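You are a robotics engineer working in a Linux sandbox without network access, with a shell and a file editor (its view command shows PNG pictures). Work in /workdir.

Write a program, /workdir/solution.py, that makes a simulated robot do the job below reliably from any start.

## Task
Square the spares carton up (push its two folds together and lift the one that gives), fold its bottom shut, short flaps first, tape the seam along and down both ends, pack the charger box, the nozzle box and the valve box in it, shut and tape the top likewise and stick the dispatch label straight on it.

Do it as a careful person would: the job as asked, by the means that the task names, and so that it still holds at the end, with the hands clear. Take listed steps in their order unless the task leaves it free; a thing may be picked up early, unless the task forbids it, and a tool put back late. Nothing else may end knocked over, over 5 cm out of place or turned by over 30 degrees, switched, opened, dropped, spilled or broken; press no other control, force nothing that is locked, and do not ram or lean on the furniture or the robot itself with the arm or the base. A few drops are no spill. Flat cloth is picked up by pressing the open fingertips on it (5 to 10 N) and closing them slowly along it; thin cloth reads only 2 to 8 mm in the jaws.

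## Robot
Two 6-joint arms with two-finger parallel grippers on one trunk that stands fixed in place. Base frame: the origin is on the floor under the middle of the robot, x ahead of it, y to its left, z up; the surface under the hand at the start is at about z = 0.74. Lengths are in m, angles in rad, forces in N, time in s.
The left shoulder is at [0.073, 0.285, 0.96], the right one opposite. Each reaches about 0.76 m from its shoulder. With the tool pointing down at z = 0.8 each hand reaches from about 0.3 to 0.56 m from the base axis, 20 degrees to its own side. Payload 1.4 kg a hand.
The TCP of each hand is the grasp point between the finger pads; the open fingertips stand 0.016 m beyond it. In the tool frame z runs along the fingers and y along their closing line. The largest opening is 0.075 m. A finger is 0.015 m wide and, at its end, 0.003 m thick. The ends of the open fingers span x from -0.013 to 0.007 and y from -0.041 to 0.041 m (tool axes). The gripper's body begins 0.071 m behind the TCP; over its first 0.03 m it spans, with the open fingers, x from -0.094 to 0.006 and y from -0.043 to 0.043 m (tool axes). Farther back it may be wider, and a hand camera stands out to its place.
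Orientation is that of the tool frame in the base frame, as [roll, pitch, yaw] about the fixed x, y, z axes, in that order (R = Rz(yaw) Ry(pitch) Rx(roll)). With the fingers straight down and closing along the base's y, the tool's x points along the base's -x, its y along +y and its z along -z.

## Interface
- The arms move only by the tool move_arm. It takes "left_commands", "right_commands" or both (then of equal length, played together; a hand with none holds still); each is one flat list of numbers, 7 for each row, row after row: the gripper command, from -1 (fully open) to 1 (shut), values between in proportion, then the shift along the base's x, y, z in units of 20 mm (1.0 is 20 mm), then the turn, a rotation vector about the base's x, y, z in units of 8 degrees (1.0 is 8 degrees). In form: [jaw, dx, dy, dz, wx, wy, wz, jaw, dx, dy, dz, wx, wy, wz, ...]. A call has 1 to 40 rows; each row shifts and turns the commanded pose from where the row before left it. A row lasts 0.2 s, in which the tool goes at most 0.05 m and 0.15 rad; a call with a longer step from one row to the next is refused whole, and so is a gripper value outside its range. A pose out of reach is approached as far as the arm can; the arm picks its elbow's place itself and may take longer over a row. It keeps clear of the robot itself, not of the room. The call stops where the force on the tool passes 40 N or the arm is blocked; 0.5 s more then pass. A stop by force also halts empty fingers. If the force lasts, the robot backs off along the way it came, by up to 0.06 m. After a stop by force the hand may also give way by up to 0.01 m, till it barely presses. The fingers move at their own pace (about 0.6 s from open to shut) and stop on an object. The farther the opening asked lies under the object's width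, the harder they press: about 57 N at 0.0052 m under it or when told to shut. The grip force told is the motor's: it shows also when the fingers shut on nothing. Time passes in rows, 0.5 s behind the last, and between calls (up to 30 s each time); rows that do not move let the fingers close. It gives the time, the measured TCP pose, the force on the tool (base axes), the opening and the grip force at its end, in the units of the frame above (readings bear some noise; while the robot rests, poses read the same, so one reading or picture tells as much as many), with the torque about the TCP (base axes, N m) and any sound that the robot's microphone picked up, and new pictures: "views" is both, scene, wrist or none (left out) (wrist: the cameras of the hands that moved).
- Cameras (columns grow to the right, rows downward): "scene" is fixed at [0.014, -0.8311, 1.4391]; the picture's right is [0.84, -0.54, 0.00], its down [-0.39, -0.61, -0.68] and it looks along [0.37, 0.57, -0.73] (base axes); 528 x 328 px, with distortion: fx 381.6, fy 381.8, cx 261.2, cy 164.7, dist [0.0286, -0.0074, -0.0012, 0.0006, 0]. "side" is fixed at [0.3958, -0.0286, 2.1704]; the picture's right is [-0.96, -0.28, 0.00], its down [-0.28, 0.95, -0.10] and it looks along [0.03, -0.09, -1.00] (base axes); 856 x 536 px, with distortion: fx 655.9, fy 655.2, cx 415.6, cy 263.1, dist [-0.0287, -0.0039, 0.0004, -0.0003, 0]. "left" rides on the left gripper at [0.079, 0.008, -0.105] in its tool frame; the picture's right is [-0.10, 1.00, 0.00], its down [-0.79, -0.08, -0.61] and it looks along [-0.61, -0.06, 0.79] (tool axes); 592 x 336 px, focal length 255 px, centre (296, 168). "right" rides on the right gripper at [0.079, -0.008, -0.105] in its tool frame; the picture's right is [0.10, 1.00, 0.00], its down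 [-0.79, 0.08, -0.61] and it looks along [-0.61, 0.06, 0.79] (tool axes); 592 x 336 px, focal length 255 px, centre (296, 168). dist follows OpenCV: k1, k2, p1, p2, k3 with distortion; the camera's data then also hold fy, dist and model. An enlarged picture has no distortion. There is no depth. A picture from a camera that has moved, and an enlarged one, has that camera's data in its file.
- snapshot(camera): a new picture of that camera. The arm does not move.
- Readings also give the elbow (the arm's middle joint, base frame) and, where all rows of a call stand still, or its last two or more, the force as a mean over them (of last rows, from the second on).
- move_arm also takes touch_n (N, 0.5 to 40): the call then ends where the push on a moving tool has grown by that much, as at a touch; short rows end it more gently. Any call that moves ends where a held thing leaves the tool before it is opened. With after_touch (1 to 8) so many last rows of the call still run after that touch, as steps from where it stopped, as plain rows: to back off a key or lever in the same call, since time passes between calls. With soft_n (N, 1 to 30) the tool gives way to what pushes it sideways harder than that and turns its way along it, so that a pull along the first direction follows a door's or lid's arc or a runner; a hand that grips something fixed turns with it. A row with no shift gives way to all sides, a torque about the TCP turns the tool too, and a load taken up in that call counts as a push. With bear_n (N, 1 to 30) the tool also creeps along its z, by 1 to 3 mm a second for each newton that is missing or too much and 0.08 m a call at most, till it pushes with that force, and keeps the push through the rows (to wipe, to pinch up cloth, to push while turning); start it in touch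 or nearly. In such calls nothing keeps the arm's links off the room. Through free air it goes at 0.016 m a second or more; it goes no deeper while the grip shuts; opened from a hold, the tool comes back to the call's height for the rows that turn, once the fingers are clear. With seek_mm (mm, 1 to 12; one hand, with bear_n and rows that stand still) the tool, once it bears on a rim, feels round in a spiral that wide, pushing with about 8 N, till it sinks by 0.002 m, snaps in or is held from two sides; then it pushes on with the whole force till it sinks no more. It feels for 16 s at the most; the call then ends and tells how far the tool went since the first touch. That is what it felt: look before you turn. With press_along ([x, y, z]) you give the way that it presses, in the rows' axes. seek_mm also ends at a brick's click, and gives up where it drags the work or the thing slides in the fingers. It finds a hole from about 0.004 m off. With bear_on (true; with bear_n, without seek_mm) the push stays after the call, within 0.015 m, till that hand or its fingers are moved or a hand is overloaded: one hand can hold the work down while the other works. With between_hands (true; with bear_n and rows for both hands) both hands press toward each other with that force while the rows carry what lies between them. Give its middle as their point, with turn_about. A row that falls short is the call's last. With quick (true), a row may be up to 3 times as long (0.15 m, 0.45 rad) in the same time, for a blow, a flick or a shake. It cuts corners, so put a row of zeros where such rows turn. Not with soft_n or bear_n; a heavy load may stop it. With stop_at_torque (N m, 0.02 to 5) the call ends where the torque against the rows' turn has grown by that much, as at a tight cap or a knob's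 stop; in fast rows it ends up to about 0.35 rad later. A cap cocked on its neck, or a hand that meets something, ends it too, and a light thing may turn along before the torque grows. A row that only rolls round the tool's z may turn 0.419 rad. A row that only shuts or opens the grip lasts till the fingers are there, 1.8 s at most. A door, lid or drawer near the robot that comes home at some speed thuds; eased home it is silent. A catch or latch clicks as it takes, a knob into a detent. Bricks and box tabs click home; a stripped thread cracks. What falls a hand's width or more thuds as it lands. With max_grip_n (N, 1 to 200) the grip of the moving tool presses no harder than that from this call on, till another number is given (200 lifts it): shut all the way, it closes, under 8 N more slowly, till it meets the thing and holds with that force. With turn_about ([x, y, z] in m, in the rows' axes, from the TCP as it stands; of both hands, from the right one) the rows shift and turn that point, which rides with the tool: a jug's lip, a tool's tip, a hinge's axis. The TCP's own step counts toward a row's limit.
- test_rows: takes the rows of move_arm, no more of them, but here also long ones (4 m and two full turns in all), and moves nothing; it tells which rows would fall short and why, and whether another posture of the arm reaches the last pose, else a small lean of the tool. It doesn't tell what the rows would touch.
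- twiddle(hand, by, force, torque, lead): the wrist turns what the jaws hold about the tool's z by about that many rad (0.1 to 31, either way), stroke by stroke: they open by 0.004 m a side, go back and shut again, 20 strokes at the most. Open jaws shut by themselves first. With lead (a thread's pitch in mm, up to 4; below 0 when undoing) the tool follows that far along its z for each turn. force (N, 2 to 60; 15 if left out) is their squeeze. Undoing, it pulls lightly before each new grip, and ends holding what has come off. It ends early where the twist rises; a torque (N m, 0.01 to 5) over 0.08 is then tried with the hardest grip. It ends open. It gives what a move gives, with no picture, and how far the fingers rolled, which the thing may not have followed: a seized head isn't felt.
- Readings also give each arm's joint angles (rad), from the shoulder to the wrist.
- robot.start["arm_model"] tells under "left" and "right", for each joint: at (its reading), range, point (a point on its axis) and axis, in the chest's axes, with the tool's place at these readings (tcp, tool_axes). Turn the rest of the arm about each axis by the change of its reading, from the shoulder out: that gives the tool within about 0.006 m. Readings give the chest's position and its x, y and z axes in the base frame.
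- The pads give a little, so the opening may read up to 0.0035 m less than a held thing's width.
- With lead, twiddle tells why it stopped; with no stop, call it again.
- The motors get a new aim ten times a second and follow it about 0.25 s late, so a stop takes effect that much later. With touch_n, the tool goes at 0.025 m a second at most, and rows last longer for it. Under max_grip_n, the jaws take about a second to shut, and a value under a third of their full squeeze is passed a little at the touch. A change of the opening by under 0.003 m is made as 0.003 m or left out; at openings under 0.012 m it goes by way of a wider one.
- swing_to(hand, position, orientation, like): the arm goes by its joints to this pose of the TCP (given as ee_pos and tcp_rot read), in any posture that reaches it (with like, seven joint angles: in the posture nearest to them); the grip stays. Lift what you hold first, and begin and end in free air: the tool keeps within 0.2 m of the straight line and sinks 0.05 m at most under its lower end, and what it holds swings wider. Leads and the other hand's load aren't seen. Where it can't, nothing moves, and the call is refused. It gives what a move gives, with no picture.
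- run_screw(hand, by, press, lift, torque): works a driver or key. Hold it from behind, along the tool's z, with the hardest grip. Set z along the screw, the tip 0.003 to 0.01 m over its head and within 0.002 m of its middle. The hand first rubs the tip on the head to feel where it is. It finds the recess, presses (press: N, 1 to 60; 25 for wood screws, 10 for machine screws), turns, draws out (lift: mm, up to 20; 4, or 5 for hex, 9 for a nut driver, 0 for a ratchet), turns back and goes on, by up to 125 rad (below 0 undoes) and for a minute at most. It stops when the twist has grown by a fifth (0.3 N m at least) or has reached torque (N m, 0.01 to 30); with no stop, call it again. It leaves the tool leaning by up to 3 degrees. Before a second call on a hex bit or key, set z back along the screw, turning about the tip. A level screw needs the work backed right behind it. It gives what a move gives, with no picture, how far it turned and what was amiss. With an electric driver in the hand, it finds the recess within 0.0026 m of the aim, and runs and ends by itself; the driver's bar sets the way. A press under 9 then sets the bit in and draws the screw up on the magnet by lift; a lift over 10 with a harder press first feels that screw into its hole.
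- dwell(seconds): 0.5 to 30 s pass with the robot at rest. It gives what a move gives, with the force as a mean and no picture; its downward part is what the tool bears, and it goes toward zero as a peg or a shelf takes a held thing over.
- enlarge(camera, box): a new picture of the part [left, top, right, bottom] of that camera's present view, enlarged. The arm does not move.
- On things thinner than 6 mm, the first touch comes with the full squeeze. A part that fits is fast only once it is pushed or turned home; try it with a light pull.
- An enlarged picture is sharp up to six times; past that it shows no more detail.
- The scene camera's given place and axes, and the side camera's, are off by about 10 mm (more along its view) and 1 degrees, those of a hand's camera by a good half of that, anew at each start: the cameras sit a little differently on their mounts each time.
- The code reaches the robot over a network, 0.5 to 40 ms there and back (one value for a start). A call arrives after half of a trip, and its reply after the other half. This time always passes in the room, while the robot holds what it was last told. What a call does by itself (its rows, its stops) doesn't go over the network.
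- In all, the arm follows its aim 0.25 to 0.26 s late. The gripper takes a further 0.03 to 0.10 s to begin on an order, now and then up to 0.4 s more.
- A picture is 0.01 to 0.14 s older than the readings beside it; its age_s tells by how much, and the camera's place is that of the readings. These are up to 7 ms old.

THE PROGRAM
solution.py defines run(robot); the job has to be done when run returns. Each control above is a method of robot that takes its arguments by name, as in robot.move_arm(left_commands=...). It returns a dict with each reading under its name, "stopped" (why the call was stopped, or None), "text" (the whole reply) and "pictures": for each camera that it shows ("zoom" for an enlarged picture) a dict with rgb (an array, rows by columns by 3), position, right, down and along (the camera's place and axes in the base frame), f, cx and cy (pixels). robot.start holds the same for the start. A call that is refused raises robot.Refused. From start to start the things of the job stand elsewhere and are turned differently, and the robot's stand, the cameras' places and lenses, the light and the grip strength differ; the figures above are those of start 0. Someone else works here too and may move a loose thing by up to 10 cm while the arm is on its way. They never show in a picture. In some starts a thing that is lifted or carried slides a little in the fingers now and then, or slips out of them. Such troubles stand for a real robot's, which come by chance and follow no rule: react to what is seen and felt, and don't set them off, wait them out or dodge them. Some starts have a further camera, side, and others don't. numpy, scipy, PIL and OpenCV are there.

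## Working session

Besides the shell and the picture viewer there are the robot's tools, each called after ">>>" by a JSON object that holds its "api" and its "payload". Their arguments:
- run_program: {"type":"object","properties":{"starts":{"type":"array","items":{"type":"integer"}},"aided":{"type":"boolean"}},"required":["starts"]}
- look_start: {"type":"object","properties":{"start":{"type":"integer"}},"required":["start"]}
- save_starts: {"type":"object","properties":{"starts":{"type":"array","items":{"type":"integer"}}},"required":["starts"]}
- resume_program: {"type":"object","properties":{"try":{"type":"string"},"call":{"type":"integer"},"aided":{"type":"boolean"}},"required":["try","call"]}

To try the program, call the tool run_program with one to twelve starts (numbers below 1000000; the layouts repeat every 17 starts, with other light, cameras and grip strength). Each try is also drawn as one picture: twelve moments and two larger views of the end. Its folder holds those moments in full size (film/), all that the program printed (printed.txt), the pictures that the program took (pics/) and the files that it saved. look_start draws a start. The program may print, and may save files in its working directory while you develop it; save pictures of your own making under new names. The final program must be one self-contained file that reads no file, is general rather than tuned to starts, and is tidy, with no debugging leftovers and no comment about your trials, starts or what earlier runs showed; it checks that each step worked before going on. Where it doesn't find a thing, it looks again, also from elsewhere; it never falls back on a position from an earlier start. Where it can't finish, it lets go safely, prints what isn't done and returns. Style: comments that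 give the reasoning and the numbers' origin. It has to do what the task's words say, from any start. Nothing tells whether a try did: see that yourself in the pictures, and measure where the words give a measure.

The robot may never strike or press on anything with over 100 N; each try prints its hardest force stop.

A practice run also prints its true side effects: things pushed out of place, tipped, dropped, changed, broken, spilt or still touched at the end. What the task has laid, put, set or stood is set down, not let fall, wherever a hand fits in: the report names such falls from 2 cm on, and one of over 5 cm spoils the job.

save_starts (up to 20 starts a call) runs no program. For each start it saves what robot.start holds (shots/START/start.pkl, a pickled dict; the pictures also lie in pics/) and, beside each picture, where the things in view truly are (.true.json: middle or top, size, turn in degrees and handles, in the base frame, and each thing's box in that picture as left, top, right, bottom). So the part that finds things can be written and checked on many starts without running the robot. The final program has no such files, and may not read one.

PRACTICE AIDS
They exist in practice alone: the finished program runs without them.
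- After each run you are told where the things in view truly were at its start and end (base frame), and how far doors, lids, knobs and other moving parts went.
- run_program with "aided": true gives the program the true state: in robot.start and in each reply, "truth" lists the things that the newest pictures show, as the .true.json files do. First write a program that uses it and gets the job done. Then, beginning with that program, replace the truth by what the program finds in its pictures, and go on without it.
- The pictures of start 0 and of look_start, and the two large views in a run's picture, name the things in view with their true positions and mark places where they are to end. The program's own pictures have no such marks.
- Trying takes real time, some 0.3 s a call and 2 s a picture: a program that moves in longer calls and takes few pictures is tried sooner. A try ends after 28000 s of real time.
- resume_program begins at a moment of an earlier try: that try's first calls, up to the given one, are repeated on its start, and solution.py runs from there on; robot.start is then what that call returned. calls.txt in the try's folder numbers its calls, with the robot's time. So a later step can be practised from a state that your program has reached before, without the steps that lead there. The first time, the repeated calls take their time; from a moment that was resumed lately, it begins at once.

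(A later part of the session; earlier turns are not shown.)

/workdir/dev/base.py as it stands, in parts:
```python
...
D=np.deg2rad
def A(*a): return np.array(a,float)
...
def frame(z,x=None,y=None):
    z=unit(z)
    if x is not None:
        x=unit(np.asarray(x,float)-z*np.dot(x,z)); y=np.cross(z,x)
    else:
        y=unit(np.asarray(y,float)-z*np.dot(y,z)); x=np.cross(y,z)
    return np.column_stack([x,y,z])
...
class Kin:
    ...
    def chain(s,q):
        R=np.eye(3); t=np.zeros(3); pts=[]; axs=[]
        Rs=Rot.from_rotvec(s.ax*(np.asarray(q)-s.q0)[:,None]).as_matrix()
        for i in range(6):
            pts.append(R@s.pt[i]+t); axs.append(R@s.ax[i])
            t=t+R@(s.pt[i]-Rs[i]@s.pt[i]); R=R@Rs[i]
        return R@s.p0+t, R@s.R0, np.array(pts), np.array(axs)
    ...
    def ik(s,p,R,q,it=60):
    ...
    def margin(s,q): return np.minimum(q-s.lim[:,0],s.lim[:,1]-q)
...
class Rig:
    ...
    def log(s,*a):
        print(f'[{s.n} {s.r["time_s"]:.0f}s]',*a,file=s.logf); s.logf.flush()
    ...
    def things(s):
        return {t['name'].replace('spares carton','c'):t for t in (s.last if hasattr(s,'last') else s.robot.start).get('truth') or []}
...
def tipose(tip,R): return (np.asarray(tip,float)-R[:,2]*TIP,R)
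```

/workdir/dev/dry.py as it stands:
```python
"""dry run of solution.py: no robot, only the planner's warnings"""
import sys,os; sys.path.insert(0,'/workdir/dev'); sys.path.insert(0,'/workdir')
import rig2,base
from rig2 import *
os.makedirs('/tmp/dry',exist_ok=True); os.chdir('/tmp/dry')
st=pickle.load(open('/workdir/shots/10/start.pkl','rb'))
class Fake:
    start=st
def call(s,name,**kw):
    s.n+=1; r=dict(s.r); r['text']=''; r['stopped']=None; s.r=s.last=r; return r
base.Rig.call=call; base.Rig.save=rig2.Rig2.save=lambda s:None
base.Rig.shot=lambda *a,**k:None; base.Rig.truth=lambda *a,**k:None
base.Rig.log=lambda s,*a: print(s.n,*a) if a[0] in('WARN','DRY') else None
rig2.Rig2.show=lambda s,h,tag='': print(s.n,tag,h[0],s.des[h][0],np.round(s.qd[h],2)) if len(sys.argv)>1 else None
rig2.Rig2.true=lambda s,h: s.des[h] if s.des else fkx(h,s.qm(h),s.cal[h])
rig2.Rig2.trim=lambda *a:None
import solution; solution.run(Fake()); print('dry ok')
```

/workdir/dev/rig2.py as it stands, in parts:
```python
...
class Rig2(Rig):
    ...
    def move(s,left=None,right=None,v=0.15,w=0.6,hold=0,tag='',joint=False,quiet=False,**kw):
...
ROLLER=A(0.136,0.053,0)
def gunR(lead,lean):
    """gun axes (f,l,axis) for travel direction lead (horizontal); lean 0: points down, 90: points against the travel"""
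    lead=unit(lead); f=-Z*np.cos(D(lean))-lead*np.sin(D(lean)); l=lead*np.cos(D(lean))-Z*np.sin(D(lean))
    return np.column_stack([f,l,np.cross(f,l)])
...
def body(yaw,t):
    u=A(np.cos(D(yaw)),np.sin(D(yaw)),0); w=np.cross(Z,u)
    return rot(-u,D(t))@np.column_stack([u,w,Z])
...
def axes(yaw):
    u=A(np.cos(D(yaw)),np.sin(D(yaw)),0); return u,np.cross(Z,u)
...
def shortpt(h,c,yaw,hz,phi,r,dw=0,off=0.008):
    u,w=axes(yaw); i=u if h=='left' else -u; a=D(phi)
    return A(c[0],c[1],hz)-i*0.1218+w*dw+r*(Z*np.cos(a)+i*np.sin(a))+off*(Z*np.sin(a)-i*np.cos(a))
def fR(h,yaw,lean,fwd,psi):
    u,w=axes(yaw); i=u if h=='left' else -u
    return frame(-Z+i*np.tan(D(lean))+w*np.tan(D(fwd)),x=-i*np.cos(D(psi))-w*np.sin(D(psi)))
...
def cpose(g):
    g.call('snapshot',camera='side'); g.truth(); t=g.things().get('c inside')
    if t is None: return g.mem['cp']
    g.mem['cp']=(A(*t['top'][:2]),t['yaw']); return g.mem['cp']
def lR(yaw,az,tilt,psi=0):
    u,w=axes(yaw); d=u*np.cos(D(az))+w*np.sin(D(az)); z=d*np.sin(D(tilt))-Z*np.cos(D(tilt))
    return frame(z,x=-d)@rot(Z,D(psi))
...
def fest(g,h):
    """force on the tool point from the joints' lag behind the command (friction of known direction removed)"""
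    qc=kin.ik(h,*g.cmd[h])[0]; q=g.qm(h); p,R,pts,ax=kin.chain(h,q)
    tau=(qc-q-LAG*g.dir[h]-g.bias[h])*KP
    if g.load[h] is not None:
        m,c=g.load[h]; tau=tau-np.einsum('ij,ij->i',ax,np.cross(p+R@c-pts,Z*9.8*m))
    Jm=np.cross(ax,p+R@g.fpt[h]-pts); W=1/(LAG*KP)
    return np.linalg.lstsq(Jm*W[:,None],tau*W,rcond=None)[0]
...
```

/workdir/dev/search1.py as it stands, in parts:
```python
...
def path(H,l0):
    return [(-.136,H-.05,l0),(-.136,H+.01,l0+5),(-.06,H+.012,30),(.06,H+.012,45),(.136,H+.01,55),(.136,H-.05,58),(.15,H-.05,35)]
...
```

View /workdir/pics/a.png

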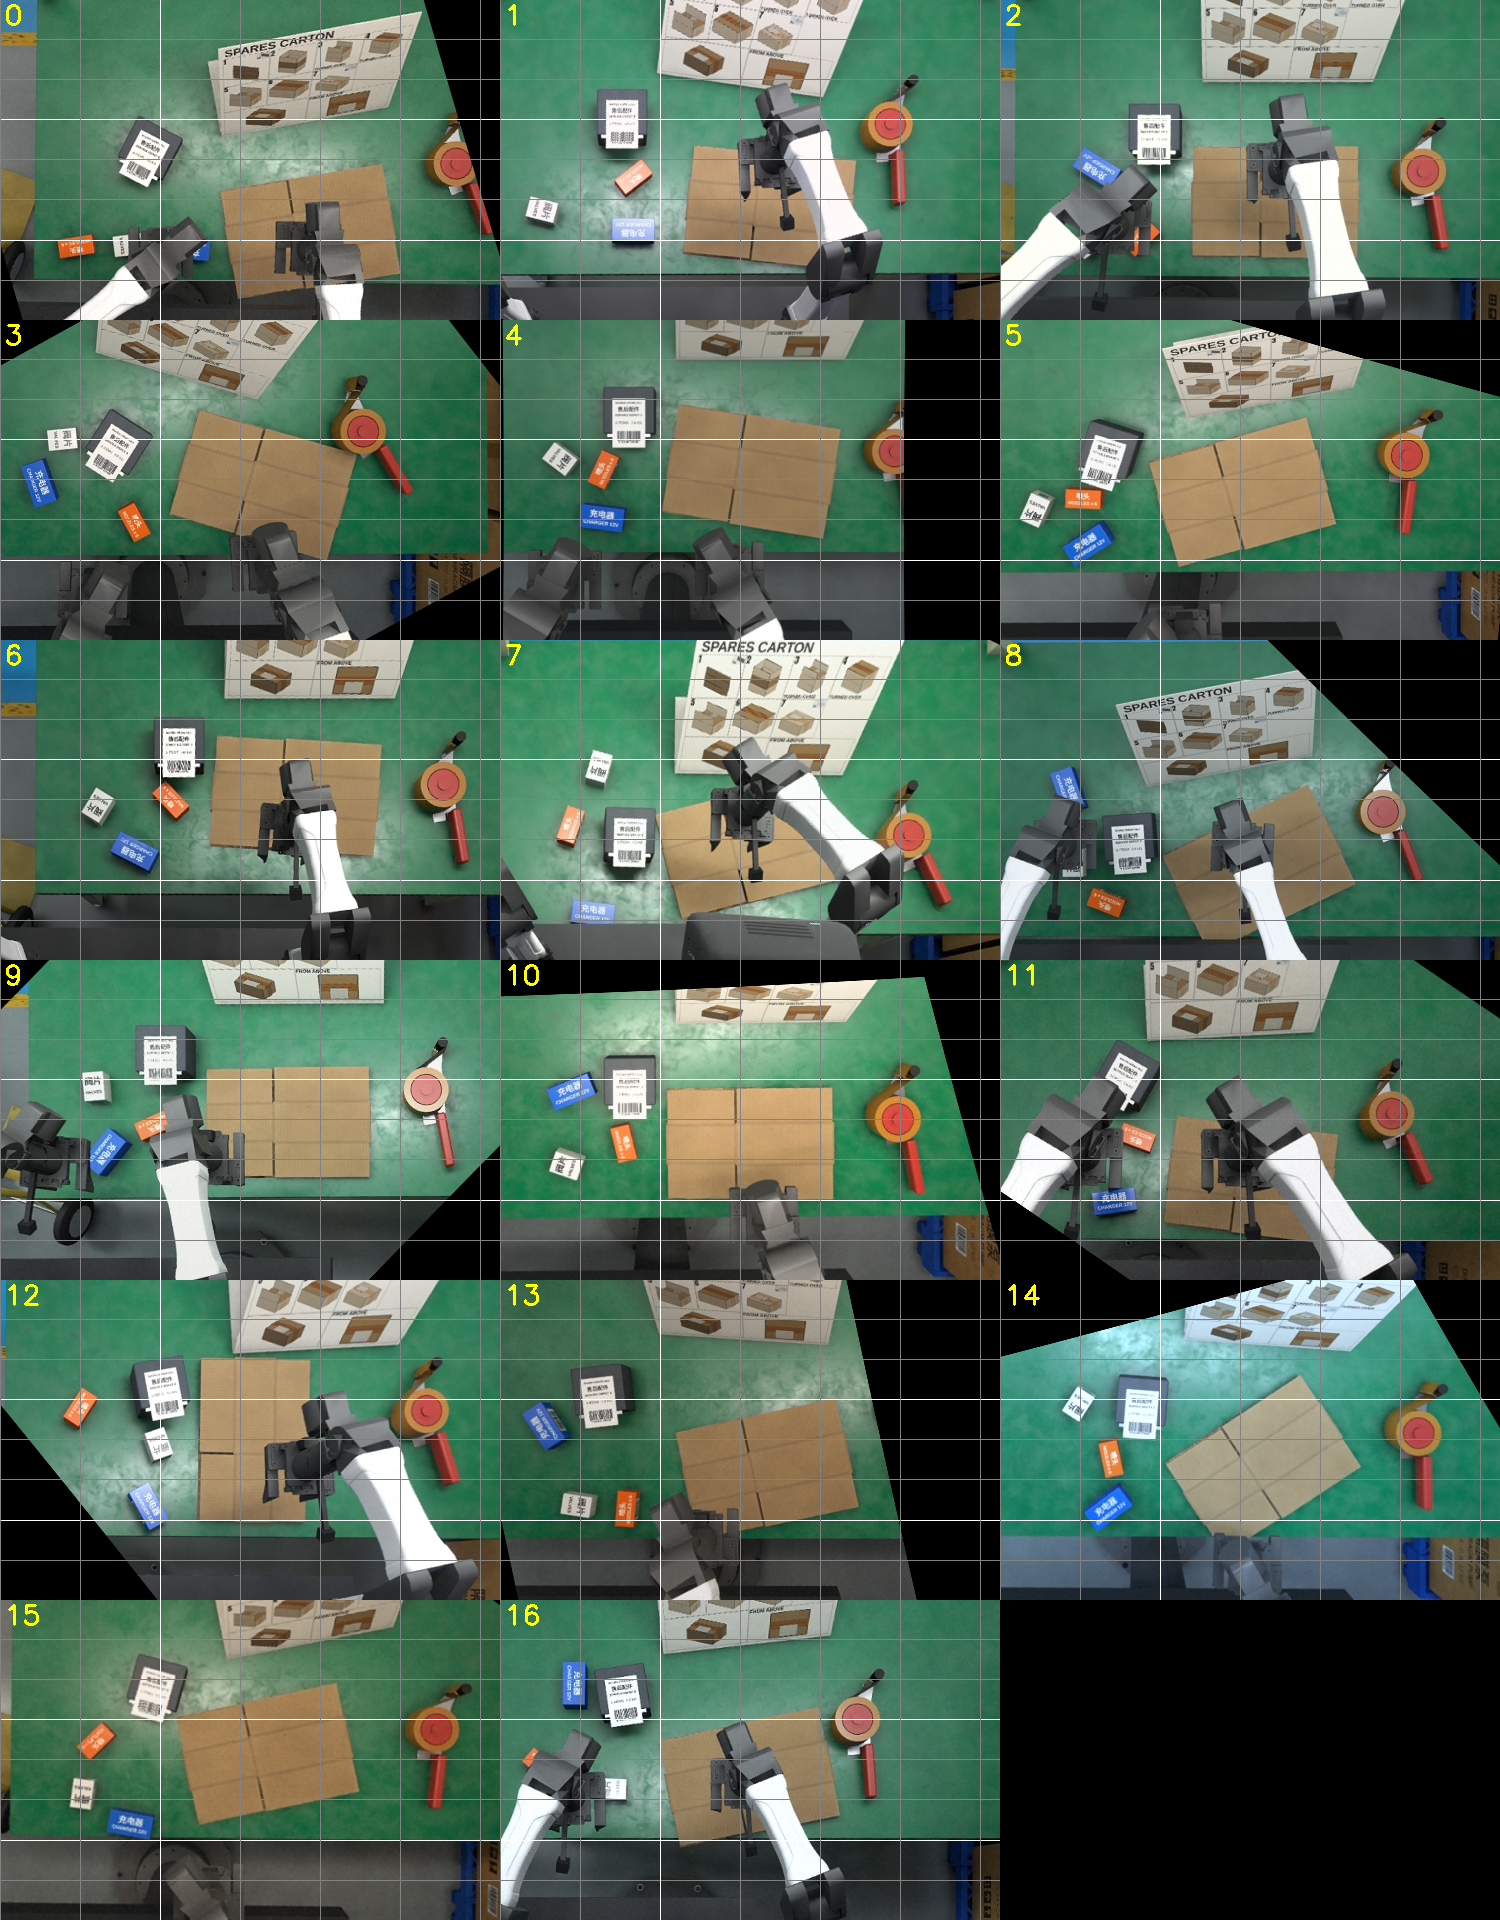

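```bash
cd /workdir; cat runs/027_start10/solution.py; cat > solution.py <<'E'
import sys; sys.path.insert(0,'/workdir/dev')
from rig2 import *
def run(robot):
    g=Rig2(robot,10,'/workdir/runs/026_start10/state_131.pkl')
    c,yaw=cpose(g); hz=.924; u,w=axes(yaw); g.log(c,yaw)
    RR={'left':fR('left',yaw,38,5,10),'right':fR('right',yaw,28,22,58)}
    def W(h,phi,r=.065,F=0):
        i=u if h=='left' else -u; a=D(phi)
        return (*tipose(shortpt(h,c,yaw,hz,phi,r),RR[h]),1,F*(i*np.cos(a)-Z*np.sin(a)))
    def go(*L,**k): g.move(**{h:[W(h,*x) for x in L] for h in RR},v=.06,quiet=True,**k)
    def st(n):
        g.call('snapshot',camera='side'); T=g.things(); g.log(n,[T.get('c %s bottom flap'%s,{}).get('now') for s in('left','right')],fest(g,'left'),fest(g,'right'))
    go((40,.09),joint=True); go((45,)); st('start')
    for hold in(0,0,0,10,30,60):
        go((60,.065,1),(80,.065,3),(100,.065,4)); st('down')
        for k in range(0,hold,30): g.call('dwell',seconds=min(hold,30))
        if hold: st('held %d'%hold)
        go((80,.065,2),(60,.065,0),(35,)); st('up')
    g.call('dwell',seconds=30); st('later')
E
python3 dev/dry.py
```

```text
import sys; sys.path.insert(0,'/workdir/dev')
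from rig2 import *
def run(robot):
    g=Rig2(robot,10,'/workdir/runs/026_start10/state_131.pkl')
    c=A(.428,-.2015); yaw=-64; hz=.924; H=('left','right'); u,w=axes(yaw)
    R={'left':fR('left',yaw,36,5,10),'right':fR('right',yaw,25,20,55)}
    def P(h,phi,F=0):
        i=u if h=='left' else -u
        return (*tipose(shortpt(h,c,yaw,hz,phi,0.06,0),R[h]),1,F*(i*np.cos(D(phi))-Z*np.sin(D(phi))))
    g.move(**{h:P(h,40) for h in H})
    g.move(**{h:[P(h,p,np.interp(p,(55,110),(0,5))) for p in range(50,141,10)] for h in H},v=0.06)
    g.shot('140',A(*c,.95))
    g.move(**{h:P(h,145,9) for h in H},v=0.06); cstate(g)
    g.call('dwell',seconds=5); cstate(g)
    g.move(**{h:[P(h,p) for p in (130,100,80,60)] for h in H},v=0.06); cstate(g)
    g.move(**{h:(g.des[h][0]-R[h][:,2]*0.08,None) for h in H},v=0.1); cstate(g)
    g.call('dwell',seconds=10)
    g.shot('end',A(*c,.95))Traceback (most recent call last):
  File "/workdir/dev/dry.py", line 17, in <module>
    import solution; solution.run(Fake()); print('dry ok')
                     ~~~~~~~~~~~~^^^^^^^^
  File "/workdir/solution.py", line 5, in run
    c,yaw=cpose(g); hz=.924; u,w=axes(yaw); g.log(c,yaw)
          ~~~~~^^^
  File "/workdir/dev/rig2.py", line 188, in cpose
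    if t is None: return g.mem['cp']
                         ~~~~~^^^^^^
KeyError: 'cp'
```

```bash
cd /workdir; sed -i 's/c,yaw=cpose(g); hz/c=A(.428,-.2015); yaw=-64; hz/' solution.py; python3 dev/dry.py
```

```text
Traceback (most recent call last):
  File "/workdir/dev/dry.py", line 17, in <module>
    import solution; solution.run(Fake()); print('dry ok')
                     ~~~~~~~~~~~~^^^^^^^^
  File "/workdir/solution.py", line 5, in run
    c=A(.428,-.2015); yaw=-64; hz=.924; u,w=axes(yaw); g.log(c,yaw)
                                                       ~~~~~^^^^^^^
  File "/workdir/dev/dry.py", line 13, in <lambda>
    base.Rig.log=lambda s,*a: print(s.n,*a) if a[0] in('WARN','DRY') else None
                                               ^^^^^^^^^^^^^^^^^^^^^
ValueError: The truth value of an array with more than one element is ambiguous. Use a.any() or a.all()
```

>>> {"api": "resume_program", "payload": {"try": "026_start10", "call": 131, "aided": true}}

```text
start 10: the program ran to its end; ended at 329 s after 36 calls; force stops 0; side effects: none; picture: runs/038_start10/film.png
truly, at the start (base frame, m): spares carton middle [0.445, -0.135, 0.742], turned -90.0 degrees; charger box middle [0.581, 0.213, 0.76], turned -68.0 degrees; spares carton inside top [0.4, -0.135, 0.828], turned -90.0 degrees; nozzle box middle [0.454, 0.089, 0.756], turned -167.0 degrees; valve box middle [0.403, 0.227, 0.758], turned -20.0 degrees; dispatch label middle [0.58, 0.07, 0.815], turned -90.0 degrees; spares carton front bottom flap middle [0.351, -0.135, 0.742], turned to 0.0 degrees (shut 90.0, open 0.0); spares carton left bottom flap middle [0.355, -0.1, 0.749], turned to 0.0 degrees (shut 90.0, open 0.0); spares carton back bottom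 flap middle [0.351, -0.305, 0.752], turned to 0.0 degrees (shut 90.0, open 0.0); spares carton left wall middle [0.445, -0.1, 0.749], turned to 2.0 degrees (shut 90.0, open 0.0); spares carton back wall middle [0.445, -0.305, 0.752], turned to 178.0 degrees (shut 90.0, open 0.0); spares carton front top flap middle [0.539, -0.135, 0.742], turned to 0.0 degrees (shut 90.0, open 0.0); spares carton left top flap middle [0.535, -0.1, 0.749], turned to 0.0 degrees (shut 90.0, open 0.0); spares carton back top flap middle [0.539, -0.305, 0.752], turned to 0.0 degrees (shut 90.0, open 0.0); label feeder middle [0.606, 0.07, 0.777], turned -90.0 degrees; red tape gun middle [0.479, -0.576, 0.769], turned 10.0 degrees
truly, at the end (base frame, m): spares carton middle [0.345, -0.224, 0.876], turned -65.0 degrees; charger box middle [0.581, 0.213, 0.76], turned -68.0 degrees; spares carton inside top [0.424, -0.187, 0.921], turned -65.0 degrees; nozzle box middle [0.454, 0.089, 0.756], turned -167.0 degrees; valve box middle [0.403, 0.227, 0.758], turned -20.0 degrees; dispatch label middle [0.58, 0.07, 0.815], turned -90.0 degrees; spares carton left bottom flap middle [0.389, -0.116, 0.94], turned to 66.6 degrees (shut 90.0, open 0.0); spares carton right bottom flap middle [0.462, -0.263, 0.94], turned to 66.5 degrees (shut 90.0, open 0.0); spares carton left wall middle [0.374, -0.079, 0.876], turned to 87.7 degrees (shut 90.0, open 0.0); spares carton right wall middle [0.477, -0.3, 0.876], turned to 87.7 degrees (shut 90.0, open 0.0); spares carton front bottom flap middle [0.344, -0.224, 0.97], turned to -1.4 degrees (shut 90.0, open 0.0); spares carton back bottom flap middle [0.506, -0.155, 0.97], turned to -1.4 degrees (shut 90.0, open 0.0); spares carton back wall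 middle [0.505, -0.156, 0.876], turned to 92.3 degrees (shut 90.0, open 0.0); spares carton left top flap middle [0.374, -0.08, 0.787], turned to 1.2 degrees (shut 90.0, open 0.0); spares carton right top flap middle [0.477, -0.3, 0.787], turned to -0.0 degrees (shut 90.0, open 0.0); spares carton front top flap middle [0.346, -0.223, 0.783], turned to 1.0 degrees (shut 90.0, open 0.0)
truly, parts that move: spares carton front bottom flap turns from 90 (shut) to 0 (open) degrees: 0 at the start, -4.6 to 3.6 on the way, -1.4 at the end; spares carton left bottom flap turns from 90 (shut) to 0 (open) degrees: 0 at the start, 0 to 111.1 on the way, 66.6 at the end; spares carton back bottom flap turns from 90 (shut) to 0 (open) degrees: 0 at the start, -7.1 to 1.6 on the way, -1.4 at the end; spares carton left wall turns from 90 (shut) to 0 (open) degrees: 2 at the start, 2 to 135 on the way, 87.7 at the end; spares carton back wall turns from 90 (shut) to 0 (open) degrees: 178 at the start, 45 to 178 on the way, 92.3 at the end; spares carton front top flap turns from 90 (shut) to 0 (open) degrees: 0 at the start, -0.4 to 2.2 on the way, 1 at the end; spares carton left top flap turns from 90 (shut) to 0 (open) degrees: 0 at the start, 0 to 5.6 on the way, 1.2 at the end; spares carton back top flap turns from 90 (shut) to 0 (open) degrees: 0 at the start, -2.6 to 3.9 on the way, 1.6 at the end
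```

```bash
cd /workdir; cut -c1-150 $(ls -d runs/* | tail -1)/log.txt
```

```text
[131 171s] [ 0.428 -0.202] -64
[134 173s] start [54.8, 58.7] [-0.211  0.675  2.642] [ 0.848 -2.331  1.48 ]
[136 175s] down [103.3, 107.1] [ 0.14   0.055 -3.008] [ 1.348 -2.294  0.371]
[138 177s] up [55.9, 59.3] [-0.425  1.274  2.599] [ 0.944 -1.833  1.741]
[140 179s] down [104.0, 107.3] [ 0.095  0.122 -2.918] [ 1.356 -2.392  0.408]
[142 181s] up [56.8, 59.8] [-0.324  1.18   2.372] [ 0.946 -1.75   1.439]
[144 183s] down [103.7, 105.3] [ 0.235 -0.232 -3.094] [ 1.473 -1.946 -0.858]
[146 185s] up [57.5, 59.8] [-0.189  1.084  2.67 ] [ 0.81  -1.819  1.533]
[148 187s] down [104.6, 107.8] [ 0.023  0.238 -2.422] [ 1.551 -2.146 -0.422]
[150 197s] held 10 [105.8, 107.8] [-0.182  0.657 -1.976] [ 1.467 -2.274 -0.164]
[152 199s] up [61.9, 62.2] [-0.272  1.281  2.657] [ 0.92  -1.914  1.78 ]
[154 201s] down [106.3, 109.4] [ 0.095  0.13  -2.285] [ 1.603 -2.432  0.26 ]
[156 232s] held 30 [108.9, 109.4] [-0.307  1.276 -1.091] [ 1.305 -2.664  0.746]
[158 234s] up [65.2, 63.9] [-0.209  1.244  2.185] [ 0.853 -1.945  1.903]
[160 236s] down [106.3, 111.9] [ 0.186 -0.227 -2.381] [ 1.574 -2.585  0.832]
[163 297s] held 60 [111.1, 111.2] [-0.437  1.25  -0.677] [ 1.138 -2.891  1.343]
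[165 299s] up [66.6, 66.5] [-0.542  1.602  2.632] [ 1.002 -1.932  2.008]
[167 329s] later [66.6, 66.5] [-0.389  0.886  2.215] [ 1.479 -1.615  1.515]
```

```bash
cd /workdir
sed -i "s/if a\[0\] in('WARN','DRY')/if isinstance(a[0],str) and a[0] in('WARN','DRY')/" dev/dry.py
cat > dev/sph.py <<'E'
from rig2 import *
def line(a,b,r0,r1,n): return [(*(np.array(a)+(np.array(b)-a)*t),r0+(r1-r0)*t) for t in np.linspace(0,1,n)]
def handsph(o):
    S=[]
    for sg in(1,-1):
        S+=line((-.003,sg*(o/2+.002),.010),(-.004,sg*(o/2+.011),-.06),.008,.013,6)
        S+=line((-.02,sg*(o/2+.005),-.005),(-.078,sg*(o/2+.011),-.065),.007,.013,5)
    for x in(-.075,-.044,-.012):
        for y in(-.04,0,.04): S.append((x,y,-.088,.021))
    S+=line((-.044,0,-.12),(-.044,0,-.166),.038,.04,3)
    S+=line((.01,0,-.112),(.06,0,-.112),.01,.01,4); S.append((.087,0,-.112,.026))
    return np.array(S)
def arm(h,q,o=0,_c={}):
    if o not in _c: _c[o]=handsph(o)
    H=_c[o]; p,R,pts,ax=kin.chain(h,q)
    S=np.array(line(pts[1],pts[2],.055,.05,5)+line(pts[2],pts[3],.048,.04,7)+line(pts[3],pts[4],.042,.042,3))
    return np.vstack([np.c_[p+H[:,:3]@R.T,H[:,3]],S])
GUN=np.array(line((-.148,.0175,0),(-.04,.0175,0),.017,.017,7)+[(.031+.03*np.cos(a),-.007+.03*np.sin(a),z,.025) for a in np.arange(8)*np.pi/4 for z in(-.006,.006)]+line((.136,.053,-.018),(.136,.053,.018),.012,.012,3)+line((.11,.035,-.015),(.11,.035,.015),.015,.015,2)+[(-.04,-.022,.018,.016)])
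def gun(roller,G): return np.c_[roller+(GUN[:,:3]-ROLLER)@G.T,GUN[:,3]]
def gap(a,b): return (np.linalg.norm(a[:,None,:3]-b[None,:,:3],axis=2)-a[:,None,3]-b[None,:,3]).min()
def boxgap(S,c,B,half):
    q=np.abs((S[:,:3]-c)@B)-half
    return np.linalg.norm(np.maximum(q,0),axis=1)+np.minimum(q.max(1),0)-S[:,3]
def jm(h,p,R):
    q,sl=kin.ik(h,p,R); m=np.r_[kin.margin(q),sl*10]; m[4]-=0.25; return q,m
def gtool(roller,G,beta=15,f0=-.055):
    T=frame(A(np.sin(D(beta)),0,np.cos(D(beta))),x=X); return roller+G@(A(f0,.0175,.002)-ROLLER),G@T
E
cat > dev/search6.py <<'E'
import sys; sys.path.insert(0,'/workdir/dev')
from sph import *
import itertools
for cx,cy,yaw in itertools.product((.38,.45),(-.18,-.23),(-75,-64,-55)):
    u,w=axes(yaw); lead=-u; out=[]
    for zt in(.93,.843):
        top=A(cx,cy,zt)
        path=[(-.16,-.05,-10),(-.135,-.05,-10),(-.135,0,0),(-.03,.012,8),(.02,.012,30),(.06,.012,50),(.12,.012,65),(.136,-.01,68),(.136,-.06,68),(.2,-.04,68)]
        S=[];mr=[]
        for s,dz,lam in path:
            r=top+lead*s+Z*dz; G=gunR(lead,lam); q,m=jm('right',*gtool(r,G)); mr.append(m.min()); S.append(np.vstack([arm('right',q,.022),gun(r,G)]))
        Sall=np.vstack(S[3:]); Send=np.vstack(S[6:]); best=[(-1,),(-1,)]
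        for s,az,tilt,psi in itertools.product((.03,.08),(-25,-40,-55,-70),(25,35,45,55),(-45,0,45)):
            p,R=tipose(top+lead*s+w*.062,lR(yaw,az,tilt,psi)); q,m=jm('left',p,R)
            if m.min()<.1: continue
            a=arm('left',q); cb=boxgap(a[24:],top-Z*.05,body(yaw,0),A(.123,.088,.05)).min()
            for k,SS in enumerate((Sall,Send)):
                sc=min(gap(a,SS),cb+.01); 
                if sc>best[k][0]: best[k]=(round(sc,3),s,az,tilt,psi,round(m.min(),2))
        out.append(f'mr {min(mr):.2f}@{np.argmin(mr)} '+' '.join(str([float(x) for x in b]).replace('.0,',',') for b in best))
    print(cx,cy,yaw,' | '.join(out))
E
python3 dev/search6.py
```

```text
0.38 -0.18 -75 mr -0.11@9 [-0.033, 0.08, -25, 55, 45, 0.4] [-0.033, 0.08, -25, 55, 45, 0.4] | mr -0.11@9 [-0.008, 0.08, -25, 55, 0, 0.45] [-0.008, 0.08, -25, 55, 0, 0.45]
0.38 -0.18 -64 mr -0.07@9 [-0.008, 0.08, -25, 55, 0, 0.59] [-0.007, 0.08, -25, 55, 0, 0.59] | mr -0.07@9 [0.009, 0.08, -25, 55, -45, 0.55] [0.012, 0.08, -40, 55, 0, 0.42]
0.38 -0.18 -55 mr -0.03@9 [0.009, 0.08, -25, 55, -45, 0.68] [0.012, 0.08, -40, 55, 0, 0.52] | mr -0.03@9 [0.032, 0.08, -40, 55, -45, 0.49] [0.033, 0.08, -40, 55, -45, 0.49]
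0.38 -0.23 -75 mr -0.10@9 [-0.02, 0.08, -25, 55, 0, 0.49] [-0.02, 0.08, -25, 55, 0, 0.49] | mr -0.10@9 [0.009, 0.08, -25, 55, -45, 0.47] [0.009, 0.08, -25, 55, -45, 0.47]
0.38 -0.23 -64 mr -0.07@9 [0.009, 0.08, -25, 55, -45, 0.61] [0.009, 0.08, -25, 55, -45, 0.61] | mr -0.07@9 [0.032, 0.08, -40, 55, -45, 0.44] [0.036, 0.08, -40, 55, -45, 0.44]
0.38 -0.23 -55 mr -0.05@9 [0.032, 0.08, -40, 55, -45, 0.54] [0.035, 0.08, -40, 55, -45, 0.54] | mr -0.05@9 [0.032, 0.08, -40, 55, -45, 0.54] [0.048, 0.03, -55, 55, 0, 0.32]
0.45 -0.18 -75 mr 0.01@9 [-0.048, 0.08, -25, 55, 45, 0.29] [-0.048, 0.08, -25, 55, 45, 0.29] | mr 0.01@9 [-0.021, 0.08, -25, 55, 0, 0.38] [-0.016, 0.08, -25, 55, 0, 0.38]
0.45 -0.18 -64 mr 0.08@9 [-0.01, 0.08, -25, 55, 0, 0.53] [-0.01, 0.08, -25, 55, 0, 0.53] | mr 0.08@9 [0.009, 0.08, -25, 55, -45, 0.5] [0.009, 0.08, -25, 55, -45, 0.5]
0.45 -0.18 -55 mr 0.13@9 [0.009, 0.08, -25, 55, -45, 0.62] [0.009, 0.08, -25, 55, -45, 0.62] | mr 0.13@9 [0.032, 0.08, -40, 55, -45, 0.45] [0.039, 0.08, -40, 55, -45, 0.45]
0.45 -0.23 -75 mr 0.03@9 [-0.036, 0.08, -25, 55, 45, 0.29] [-0.036, 0.08, -25, 55, 45, 0.29] | mr 0.03@9 [-0.023, 0.08, -25, 55, 0, 0.17] [-0.023, 0.08, -25, 55, 0, 0.17]
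0.45 -0.23 -64 mr 0.09@9 [-0.011, 0.08, -25, 55, 0, 0.44] [-0.011, 0.08, -25, 55, 0, 0.44] | mr 0.09@9 [0.009, 0.08, -25, 55, -45, 0.47] [0.012, 0.08, -40, 55, 0, 0.23]
0.45 -0.23 -55 mr 0.14@9 [0.013, 0.08, -55, 55, 45, 0.16] [0.013, 0.08, -55, 55, 45, 0.16] | mr 0.14@9 [0.032, 0.08, -40, 55, -45, 0.42] [0.039, 0.08, -40, 55, -45, 0.42]
```

View /workdir/runs/036_start10/film.png

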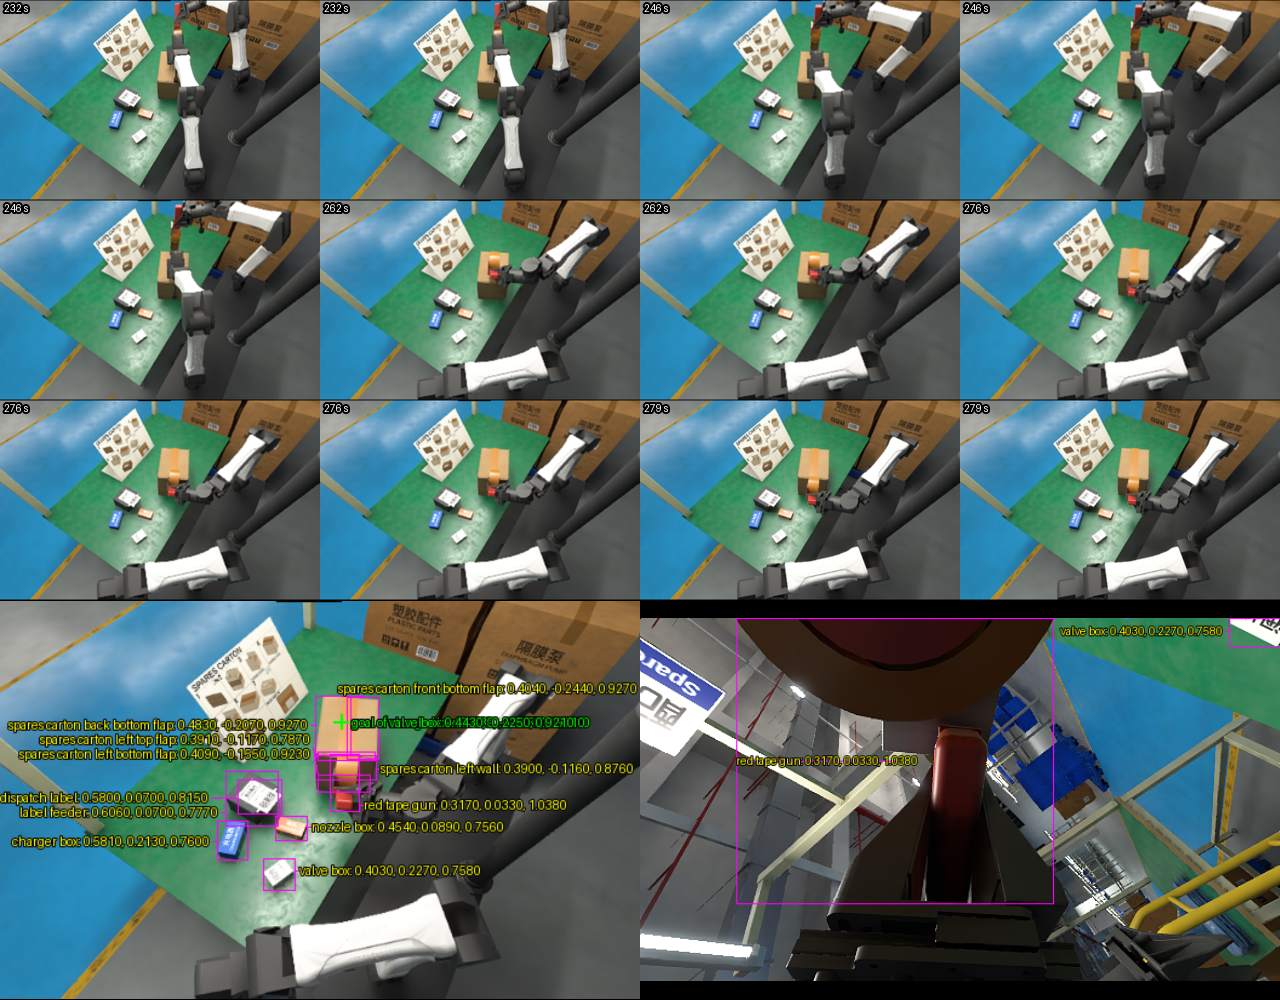

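```bash
cd /workdir; cat > dev/search7.py <<'E'
import sys; sys.path.insert(0,'/workdir/dev')
from sph import *
import itertools
for beta in(0,15,30):
  for cx,cy,yaw in itertools.product((.39,.45),(-.21,),(-85,-70,-55)):
    u,w=axes(yaw); lead=-u; out=[]
    for zt in(.93,.843):
        top=A(cx,cy,zt); o=''
        for s,dz,lam in[(-.16,-.05,-10),(-.135,0,0),(-.03,.012,8),(.06,.012,45),(.136,-.06,58),(.136,-.06,75)]:
            r=top+lead*s+Z*dz; G=gunR(lead,lam); q,m=jm('right',*gtool(r,G,beta)); o+=' %5.2f/J%d'%(m.min(),np.argmin(m)+1)
        out.append(o)
    print(beta,cx,yaw,' |'.join(out))
E
python3 dev/search7.py
```

```text
0 0.39 -85   0.49/J5  0.61/J3  0.61/J3  0.30/J5  0.14/J5  0.11/J5 |  0.31/J3  0.31/J3  0.28/J3  0.30/J5  0.14/J5  0.11/J5
0 0.39 -70   0.30/J5  0.44/J5  0.63/J3  0.51/J5  0.26/J5  0.21/J5 |  0.30/J5  0.44/J5  0.31/J3  0.37/J3  0.09/J4 -0.01/J4
0 0.39 -55   0.14/J5  0.22/J5  0.53/J5  0.44/J3  0.36/J3  0.07/J4 |  0.14/J5  0.22/J5  0.39/J3  0.14/J3 -0.16/J4 -0.32/J4
0 0.45 -85   0.63/J5  0.74/J3  0.73/J3  0.45/J5  0.27/J5  0.23/J5 |  0.37/J4  0.48/J3  0.43/J3  0.45/J5  0.27/J5  0.23/J5
0 0.45 -70   0.40/J5  0.53/J5  0.76/J3  0.70/J3  0.43/J5  0.30/J4 |  0.40/J5  0.53/J5  0.48/J3  0.48/J3  0.13/J4  0.04/J4
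0 0.45 -55   0.21/J5  0.29/J5  0.56/J5  0.51/J3  0.39/J4  0.09/J4 |  0.21/J5  0.29/J5  0.56/J5  0.25/J3 -0.13/J4 -0.30/J4
15 0.39 -85   0.51/J5  0.78/J5  0.90/J3  0.14/J5 -0.04/J5 -0.13/J5 |  0.51/J5  0.56/J3  0.54/J3  0.14/J5 -0.04/J5 -0.13/J5
15 0.39 -70   0.34/J5  0.52/J5  0.92/J3  0.32/J5  0.06/J5 -0.04/J5 |  0.34/J5  0.52/J5  0.56/J3  0.32/J5  0.06/J5 -0.04/J5
15 0.39 -55   0.19/J5  0.32/J5  0.66/J5  0.53/J5  0.15/J5  0.03/J5 |  0.19/J5  0.32/J5  0.63/J3  0.38/J3  0.15/J5  0.03/J5
15 0.45 -85   0.62/J5  0.87/J5  1.02/J3  0.27/J5  0.07/J5 -0.02/J5 |  0.62/J5  0.72/J3  0.68/J3  0.27/J5  0.07/J5 -0.02/J5
15 0.45 -70   0.42/J5  0.60/J5  1.04/J5  0.49/J5  0.20/J5  0.09/J5 |  0.42/J5  0.60/J5  0.72/J3  0.49/J5  0.20/J5  0.09/J5
15 0.45 -55   0.25/J5  0.37/J5  0.68/J5  0.74/J3  0.34/J5  0.21/J5 |  0.25/J5  0.37/J5  0.68/J5  0.45/J3  0.34/J5  0.07/J4
30 0.39 -85   0.60/J5  0.88/J5  0.88/J4  0.13/J5 -0.02/J5 -0.56/J4 |  0.60/J5  0.84/J3  0.83/J3  0.13/J5 -0.02/J5 -0.41/J7
30 0.39 -70   0.47/J5  0.67/J5  0.90/J4  0.24/J5  0.00/J5 -0.16/J5 |  0.47/J5  0.67/J5  0.84/J3  0.24/J5  0.00/J5 -0.16/J5
30 0.39 -55   0.36/J5  0.50/J5  0.84/J5  0.38/J5  0.04/J5 -0.14/J5 |  0.36/J5  0.50/J5  0.84/J5  0.38/J5  0.04/J5 -0.14/J5
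30 0.45 -85   0.68/J5  0.95/J5  0.95/J4  0.20/J5  0.00/J5 -0.25/J7 |  0.68/J5  0.95/J5  0.98/J3  0.20/J5  0.00/J5 -0.16/J7
30 0.45 -70   0.52/J5  0.72/J5  0.96/J4  0.36/J5  0.07/J5 -0.11/J5 |  0.52/J5  0.72/J5  1.00/J3  0.36/J5  0.07/J5 -0.11/J5
30 0.45 -55   0.24/J7  0.45/J7  0.84/J5  0.56/J5  0.17/J5 -0.03/J5 |  0.39/J5  0.54/J5  0.84/J5  0.56/J5  0.17/J5 -0.03/J5
```

```bash
cd /workdir; cat > dev/search6.py <<'E'
import sys; sys.path.insert(0,'/workdir/dev')
from sph import *
import itertools
for cx,cy,yaw in itertools.product((.39,.45),(-.21,),(-70,-62,-55)):
    u,w=axes(yaw); lead=-u
    for zt in(.93,.843):
        top=A(cx,cy,zt)
        path=[(-.03,.012,8),(0,.012,30),(.03,.012,50),(.06,.012,65),(.12,.012,70),(.136,-.01,68),(.136,-.06,60),(.22,-.04,65)]
        S=[];mr=[]
        for s,dz,lam in path:
            r=top+lead*s+Z*dz; G=gunR(lead,lam); q,m=jm('right',*gtool(r,G,6)); mr.append(m.min()); S.append(np.vstack([arm('right',q,.022),gun(r,G)]))
        Sall=np.vstack(S); best=[]
        for s,az,tilt,psi in itertools.product((0,.04,.08),(-30,-45,-60,-75),(35,45,55,65),(-60,-30,0,30,60)):
            p,R=tipose(top+lead*s+w*.062,lR(yaw,az,tilt,psi)); q,m=jm('left',p,R)
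            if m.min()<.15: continue
            a=arm('left',q); cb=boxgap(a[22:],top-Z*.05,body(yaw,0),A(.123,.088,.05)).min()
            if cb<.01: continue
            best.append((round(gap(a[6:],Sall),3),s,az,tilt,psi,round(m.min(),2),round(cb,3)))
        best.sort(reverse=True)
        print(cx,yaw,zt,f'mr {min(mr):.2f}',' '.join(str([float(x) for x in b]).replace('.0,',',') for b in best[:3]))
E
python3 dev/search6.py
```

```text
0.39 -70 0.93 mr 0.05 [-0.011, 0.08, -30, 65, 0, 0.32, 0.046] [-0.014, 0.08, -30, 65, 30, 0.33, 0.046] [-0.015, 0.08, -30, 65, 60, 0.3, 0.044]
0.39 -70 0.843 mr 0.05 [0.01, 0.08, -30, 65, -30, 0.3, 0.046] [0.008, 0.08, -30, 65, 0, 0.32, 0.046] [0.006, 0.08, -30, 55, -30, 0.46, 0.053]
0.39 -62 0.93 mr 0.08 [0.006, 0.08, -30, 65, 0, 0.45, 0.046] [-0, 0.08, -30, 55, 0, 0.57, 0.054] [-0.002, 0.08, -30, 65, -30, 0.42, 0.046]
0.39 -62 0.843 mr 0.08 [0.028, 0.08, -30, 65, -30, 0.42, 0.046] [0.027, 0.08, -45, 65, 0, 0.24, 0.048] [0.025, 0.04, -30, 65, -30, 0.45, 0.038]
0.39 -55 0.93 mr 0.10 [0.02, 0.08, -30, 65, -30, 0.55, 0.046] [0.015, 0.08, -30, 55, -30, 0.66, 0.053] [0.015, 0.08, -45, 65, 0, 0.34, 0.048]
0.39 -55 0.843 mr 0.05 [0.033, 0.08, -45, 65, -60, 0.3, 0.048] [0.033, 0.08, -60, 65, 30, 0.18, 0.046] [0.032, 0.08, -45, 65, -30, 0.32, 0.049]
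0.45 -70 0.93 mr 0.18 [-0.014, 0.08, -30, 65, 30, 0.29, 0.046] [-0.015, 0.08, -30, 65, 60, 0.2, 0.044] [-0.028, 0.08, -30, 55, 30, 0.34, 0.053]
0.45 -70 0.843 mr 0.18 [0.008, 0.08, -30, 65, 0, 0.28, 0.046] [0, 0.08, -30, 55, 0, 0.35, 0.054] [-0.003, 0.08, -30, 65, -30, 0.27, 0.046]
0.45 -62 0.93 mr 0.23 [0.008, 0.08, -30, 65, 0, 0.39, 0.046] [0.002, 0.08, -30, 65, -30, 0.37, 0.046] [0, 0.08, -30, 55, 0, 0.49, 0.054]
0.45 -62 0.843 mr 0.17 [0.028, 0.08, -30, 65, -30, 0.37, 0.046] [0.026, 0.08, -45, 65, 0, 0.21, 0.048] [0.021, 0.04, -30, 65, -30, 0.4, 0.038]
0.45 -55 0.93 mr 0.26 [0.02, 0.08, -30, 65, -30, 0.49, 0.046] [0.013, 0.08, -45, 65, 30, 0.3, 0.046] [0.012, 0.08, -30, 55, -30, 0.6, 0.053]
0.45 -55 0.843 mr 0.04 [0.032, 0.08, -45, 65, -30, 0.28, 0.049] [0.028, 0.08, -30, 65, -30, 0.49, 0.046] [0.028, 0.08, -45, 55, -30, 0.41, 0.056]
```

```bash
cd /workdir; cat > dev/search6.py <<'E'
import sys; sys.path.insert(0,'/workdir/dev')
from sph import *
import itertools
def nm(i): return 'fing' if i<22 else 'body' if i<31 else 'wrist' if i<34 else 'cam' if i<39 else 'upper' if i<44 else 'fore' if i<51 else 'j4' if i<54 else 'handle' if i<61 else 'roll' if i<77 else 'nose'
for lam1,lam2,beta in((70,60,6),(82,75,3)):
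 for cx,cy,yaw in itertools.product((.39,.45),(-.21,),(-66,-57)):
    u,w=axes(yaw); lead=-u
    for zt in(.93,.843):
        top=A(cx,cy,zt)
        path=[(.09,.012,lam1),(.12,.012,lam1),(.136,-.01,lam1),(.136,-.06,lam2)]
        S=[];mr=[]
        for s,dz,lam in path:
            r=top+lead*s+Z*dz; G=gunR(lead,lam); q,m=jm('right',*gtool(r,G,beta)); mr.append(m.min()); S.append(np.vstack([arm('right',q,.022),gun(r,G)]))
        Sall=np.vstack(S); best=[]
        for s,az,tilt,psi in itertools.product((.04,.08),(-20,-30,-45,-60),(35,45,55,65),(-60,-30,0,30,60)):
            p,R=tipose(top+lead*s+w*.062,lR(yaw,az,tilt,psi)); q,m=jm('left',p,R)
            if m.min()<.15: continue
            a=arm('left',q); cb=boxgap(a[22:],top-Z*.05,body(yaw,0),A(.123,.088,.05)).min()
            if cb<.01: continue
            d=np.linalg.norm(a[:,None,:3]-Sall[None,:,:3],axis=2)-a[:,None,3]-Sall[None,:,3]; d[:22]+=.015; i,j=np.unravel_index(d.argmin(),d.shape)
            best.append((round(float(d.min()),3),s,az,tilt,psi,round(float(m.min()),2),nm(i),nm(j%len(S[0])),int(j//len(S[0]))))
        best.sort(reverse=True)
        print(lam1,cx,yaw,zt,f'mr {min(mr):.2f}',*best[:2])
E
python3 dev/search6.py
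```

```text
70 0.39 -66 0.93 mr 0.14 (0.022, 0.08, -30, 65, -30, 0.36, 'fore', 'handle', 1) (0.02, 0.08, -30, 55, -30, 0.5, 'body', 'roll', 0)
70 0.39 -66 0.843 mr 0.14 (0.038, 0.08, -45, 65, -30, 0.2, 'upper', 'handle', 1) (0.032, 0.08, -45, 55, -30, 0.36, 'upper', 'handle', 1)
70 0.39 -57 0.93 mr 0.19 (0.044, 0.08, -45, 65, -60, 0.28, 'fing', 'nose', 0) (0.043, 0.08, -45, 65, -30, 0.29, 'fing', 'nose', 0)
70 0.39 -57 0.843 mr 0.09 (0.053, 0.04, -45, 65, -30, 0.31, 'body', 'roll', 0) (0.047, 0.04, -45, 65, -60, 0.3, 'cam', 'roll', 3)
70 0.45 -66 0.93 mr 0.31 (0.0, 0.08, -20, 55, -30, 0.44, 'fore', 'handle', 1) (-0.001, 0.08, -20, 65, -30, 0.46, 'fore', 'handle', 1)
70 0.45 -66 0.843 mr 0.24 (0.027, 0.08, -30, 65, -30, 0.32, 'body', 'roll', 0) (0.02, 0.08, -30, 55, -30, 0.36, 'body', 'roll', 0)
70 0.45 -57 0.93 mr 0.39 (0.027, 0.08, -30, 65, -30, 0.45, 'body', 'roll', 0) (0.027, 0.08, -45, 65, 0, 0.26, 'body', 'roll', 0)
70 0.45 -57 0.843 mr 0.08 (0.044, 0.08, -45, 65, -60, 0.24, 'fing', 'nose', 0) (0.043, 0.08, -45, 65, -30, 0.25, 'fing', 'nose', 0)
82 0.39 -66 0.93 mr 0.17 (0.033, 0.04, -30, 65, -30, 0.39, 'body', 'roll', 0) (0.027, 0.08, -30, 65, -30, 0.36, 'body', 'roll', 0)
82 0.39 -66 0.843 mr -0.01 (0.045, 0.04, -45, 65, -30, 0.22, 'upper', 'handle', 1) (0.044, 0.08, -45, 65, -60, 0.19, 'fing', 'nose', 0)
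82 0.39 -57 0.93 mr 0.17 (0.044, 0.08, -45, 65, -60, 0.28, 'fing', 'nose', 0) (0.043, 0.08, -45, 65, -30, 0.29, 'fing', 'nose', 0)
82 0.39 -57 0.843 mr -0.19 (0.06, 0.04, -60, 65, 0, 0.18, 'body', 'roll', 0) (0.055, 0.04, -45, 65, -30, 0.31, 'body', 'roll', 0)
82 0.45 -66 0.93 mr 0.30 (0.027, 0.08, -30, 65, -30, 0.32, 'body', 'roll', 0) (0.018, 0.04, -30, 65, 0, 0.3, 'fore', 'nose', 1)
82 0.45 -66 0.843 mr 0.02 (0.033, 0.04, -30, 65, -30, 0.28, 'body', 'roll', 0) (0.027, 0.08, -30, 65, -30, 0.32, 'body', 'roll', 0)
82 0.45 -57 0.93 mr 0.17 (0.041, 0.08, -45, 65, -30, 0.25, 'upper', 'handle', 1) (0.033, 0.04, -30, 65, -30, 0.48, 'body', 'roll', 0)
82 0.45 -57 0.843 mr -0.18 (0.052, 0.04, -45, 65, -30, 0.17, 'upper', 'handle', 1) (0.044, 0.08, -45, 65, -60, 0.24, 'fing', 'nose', 0)
```

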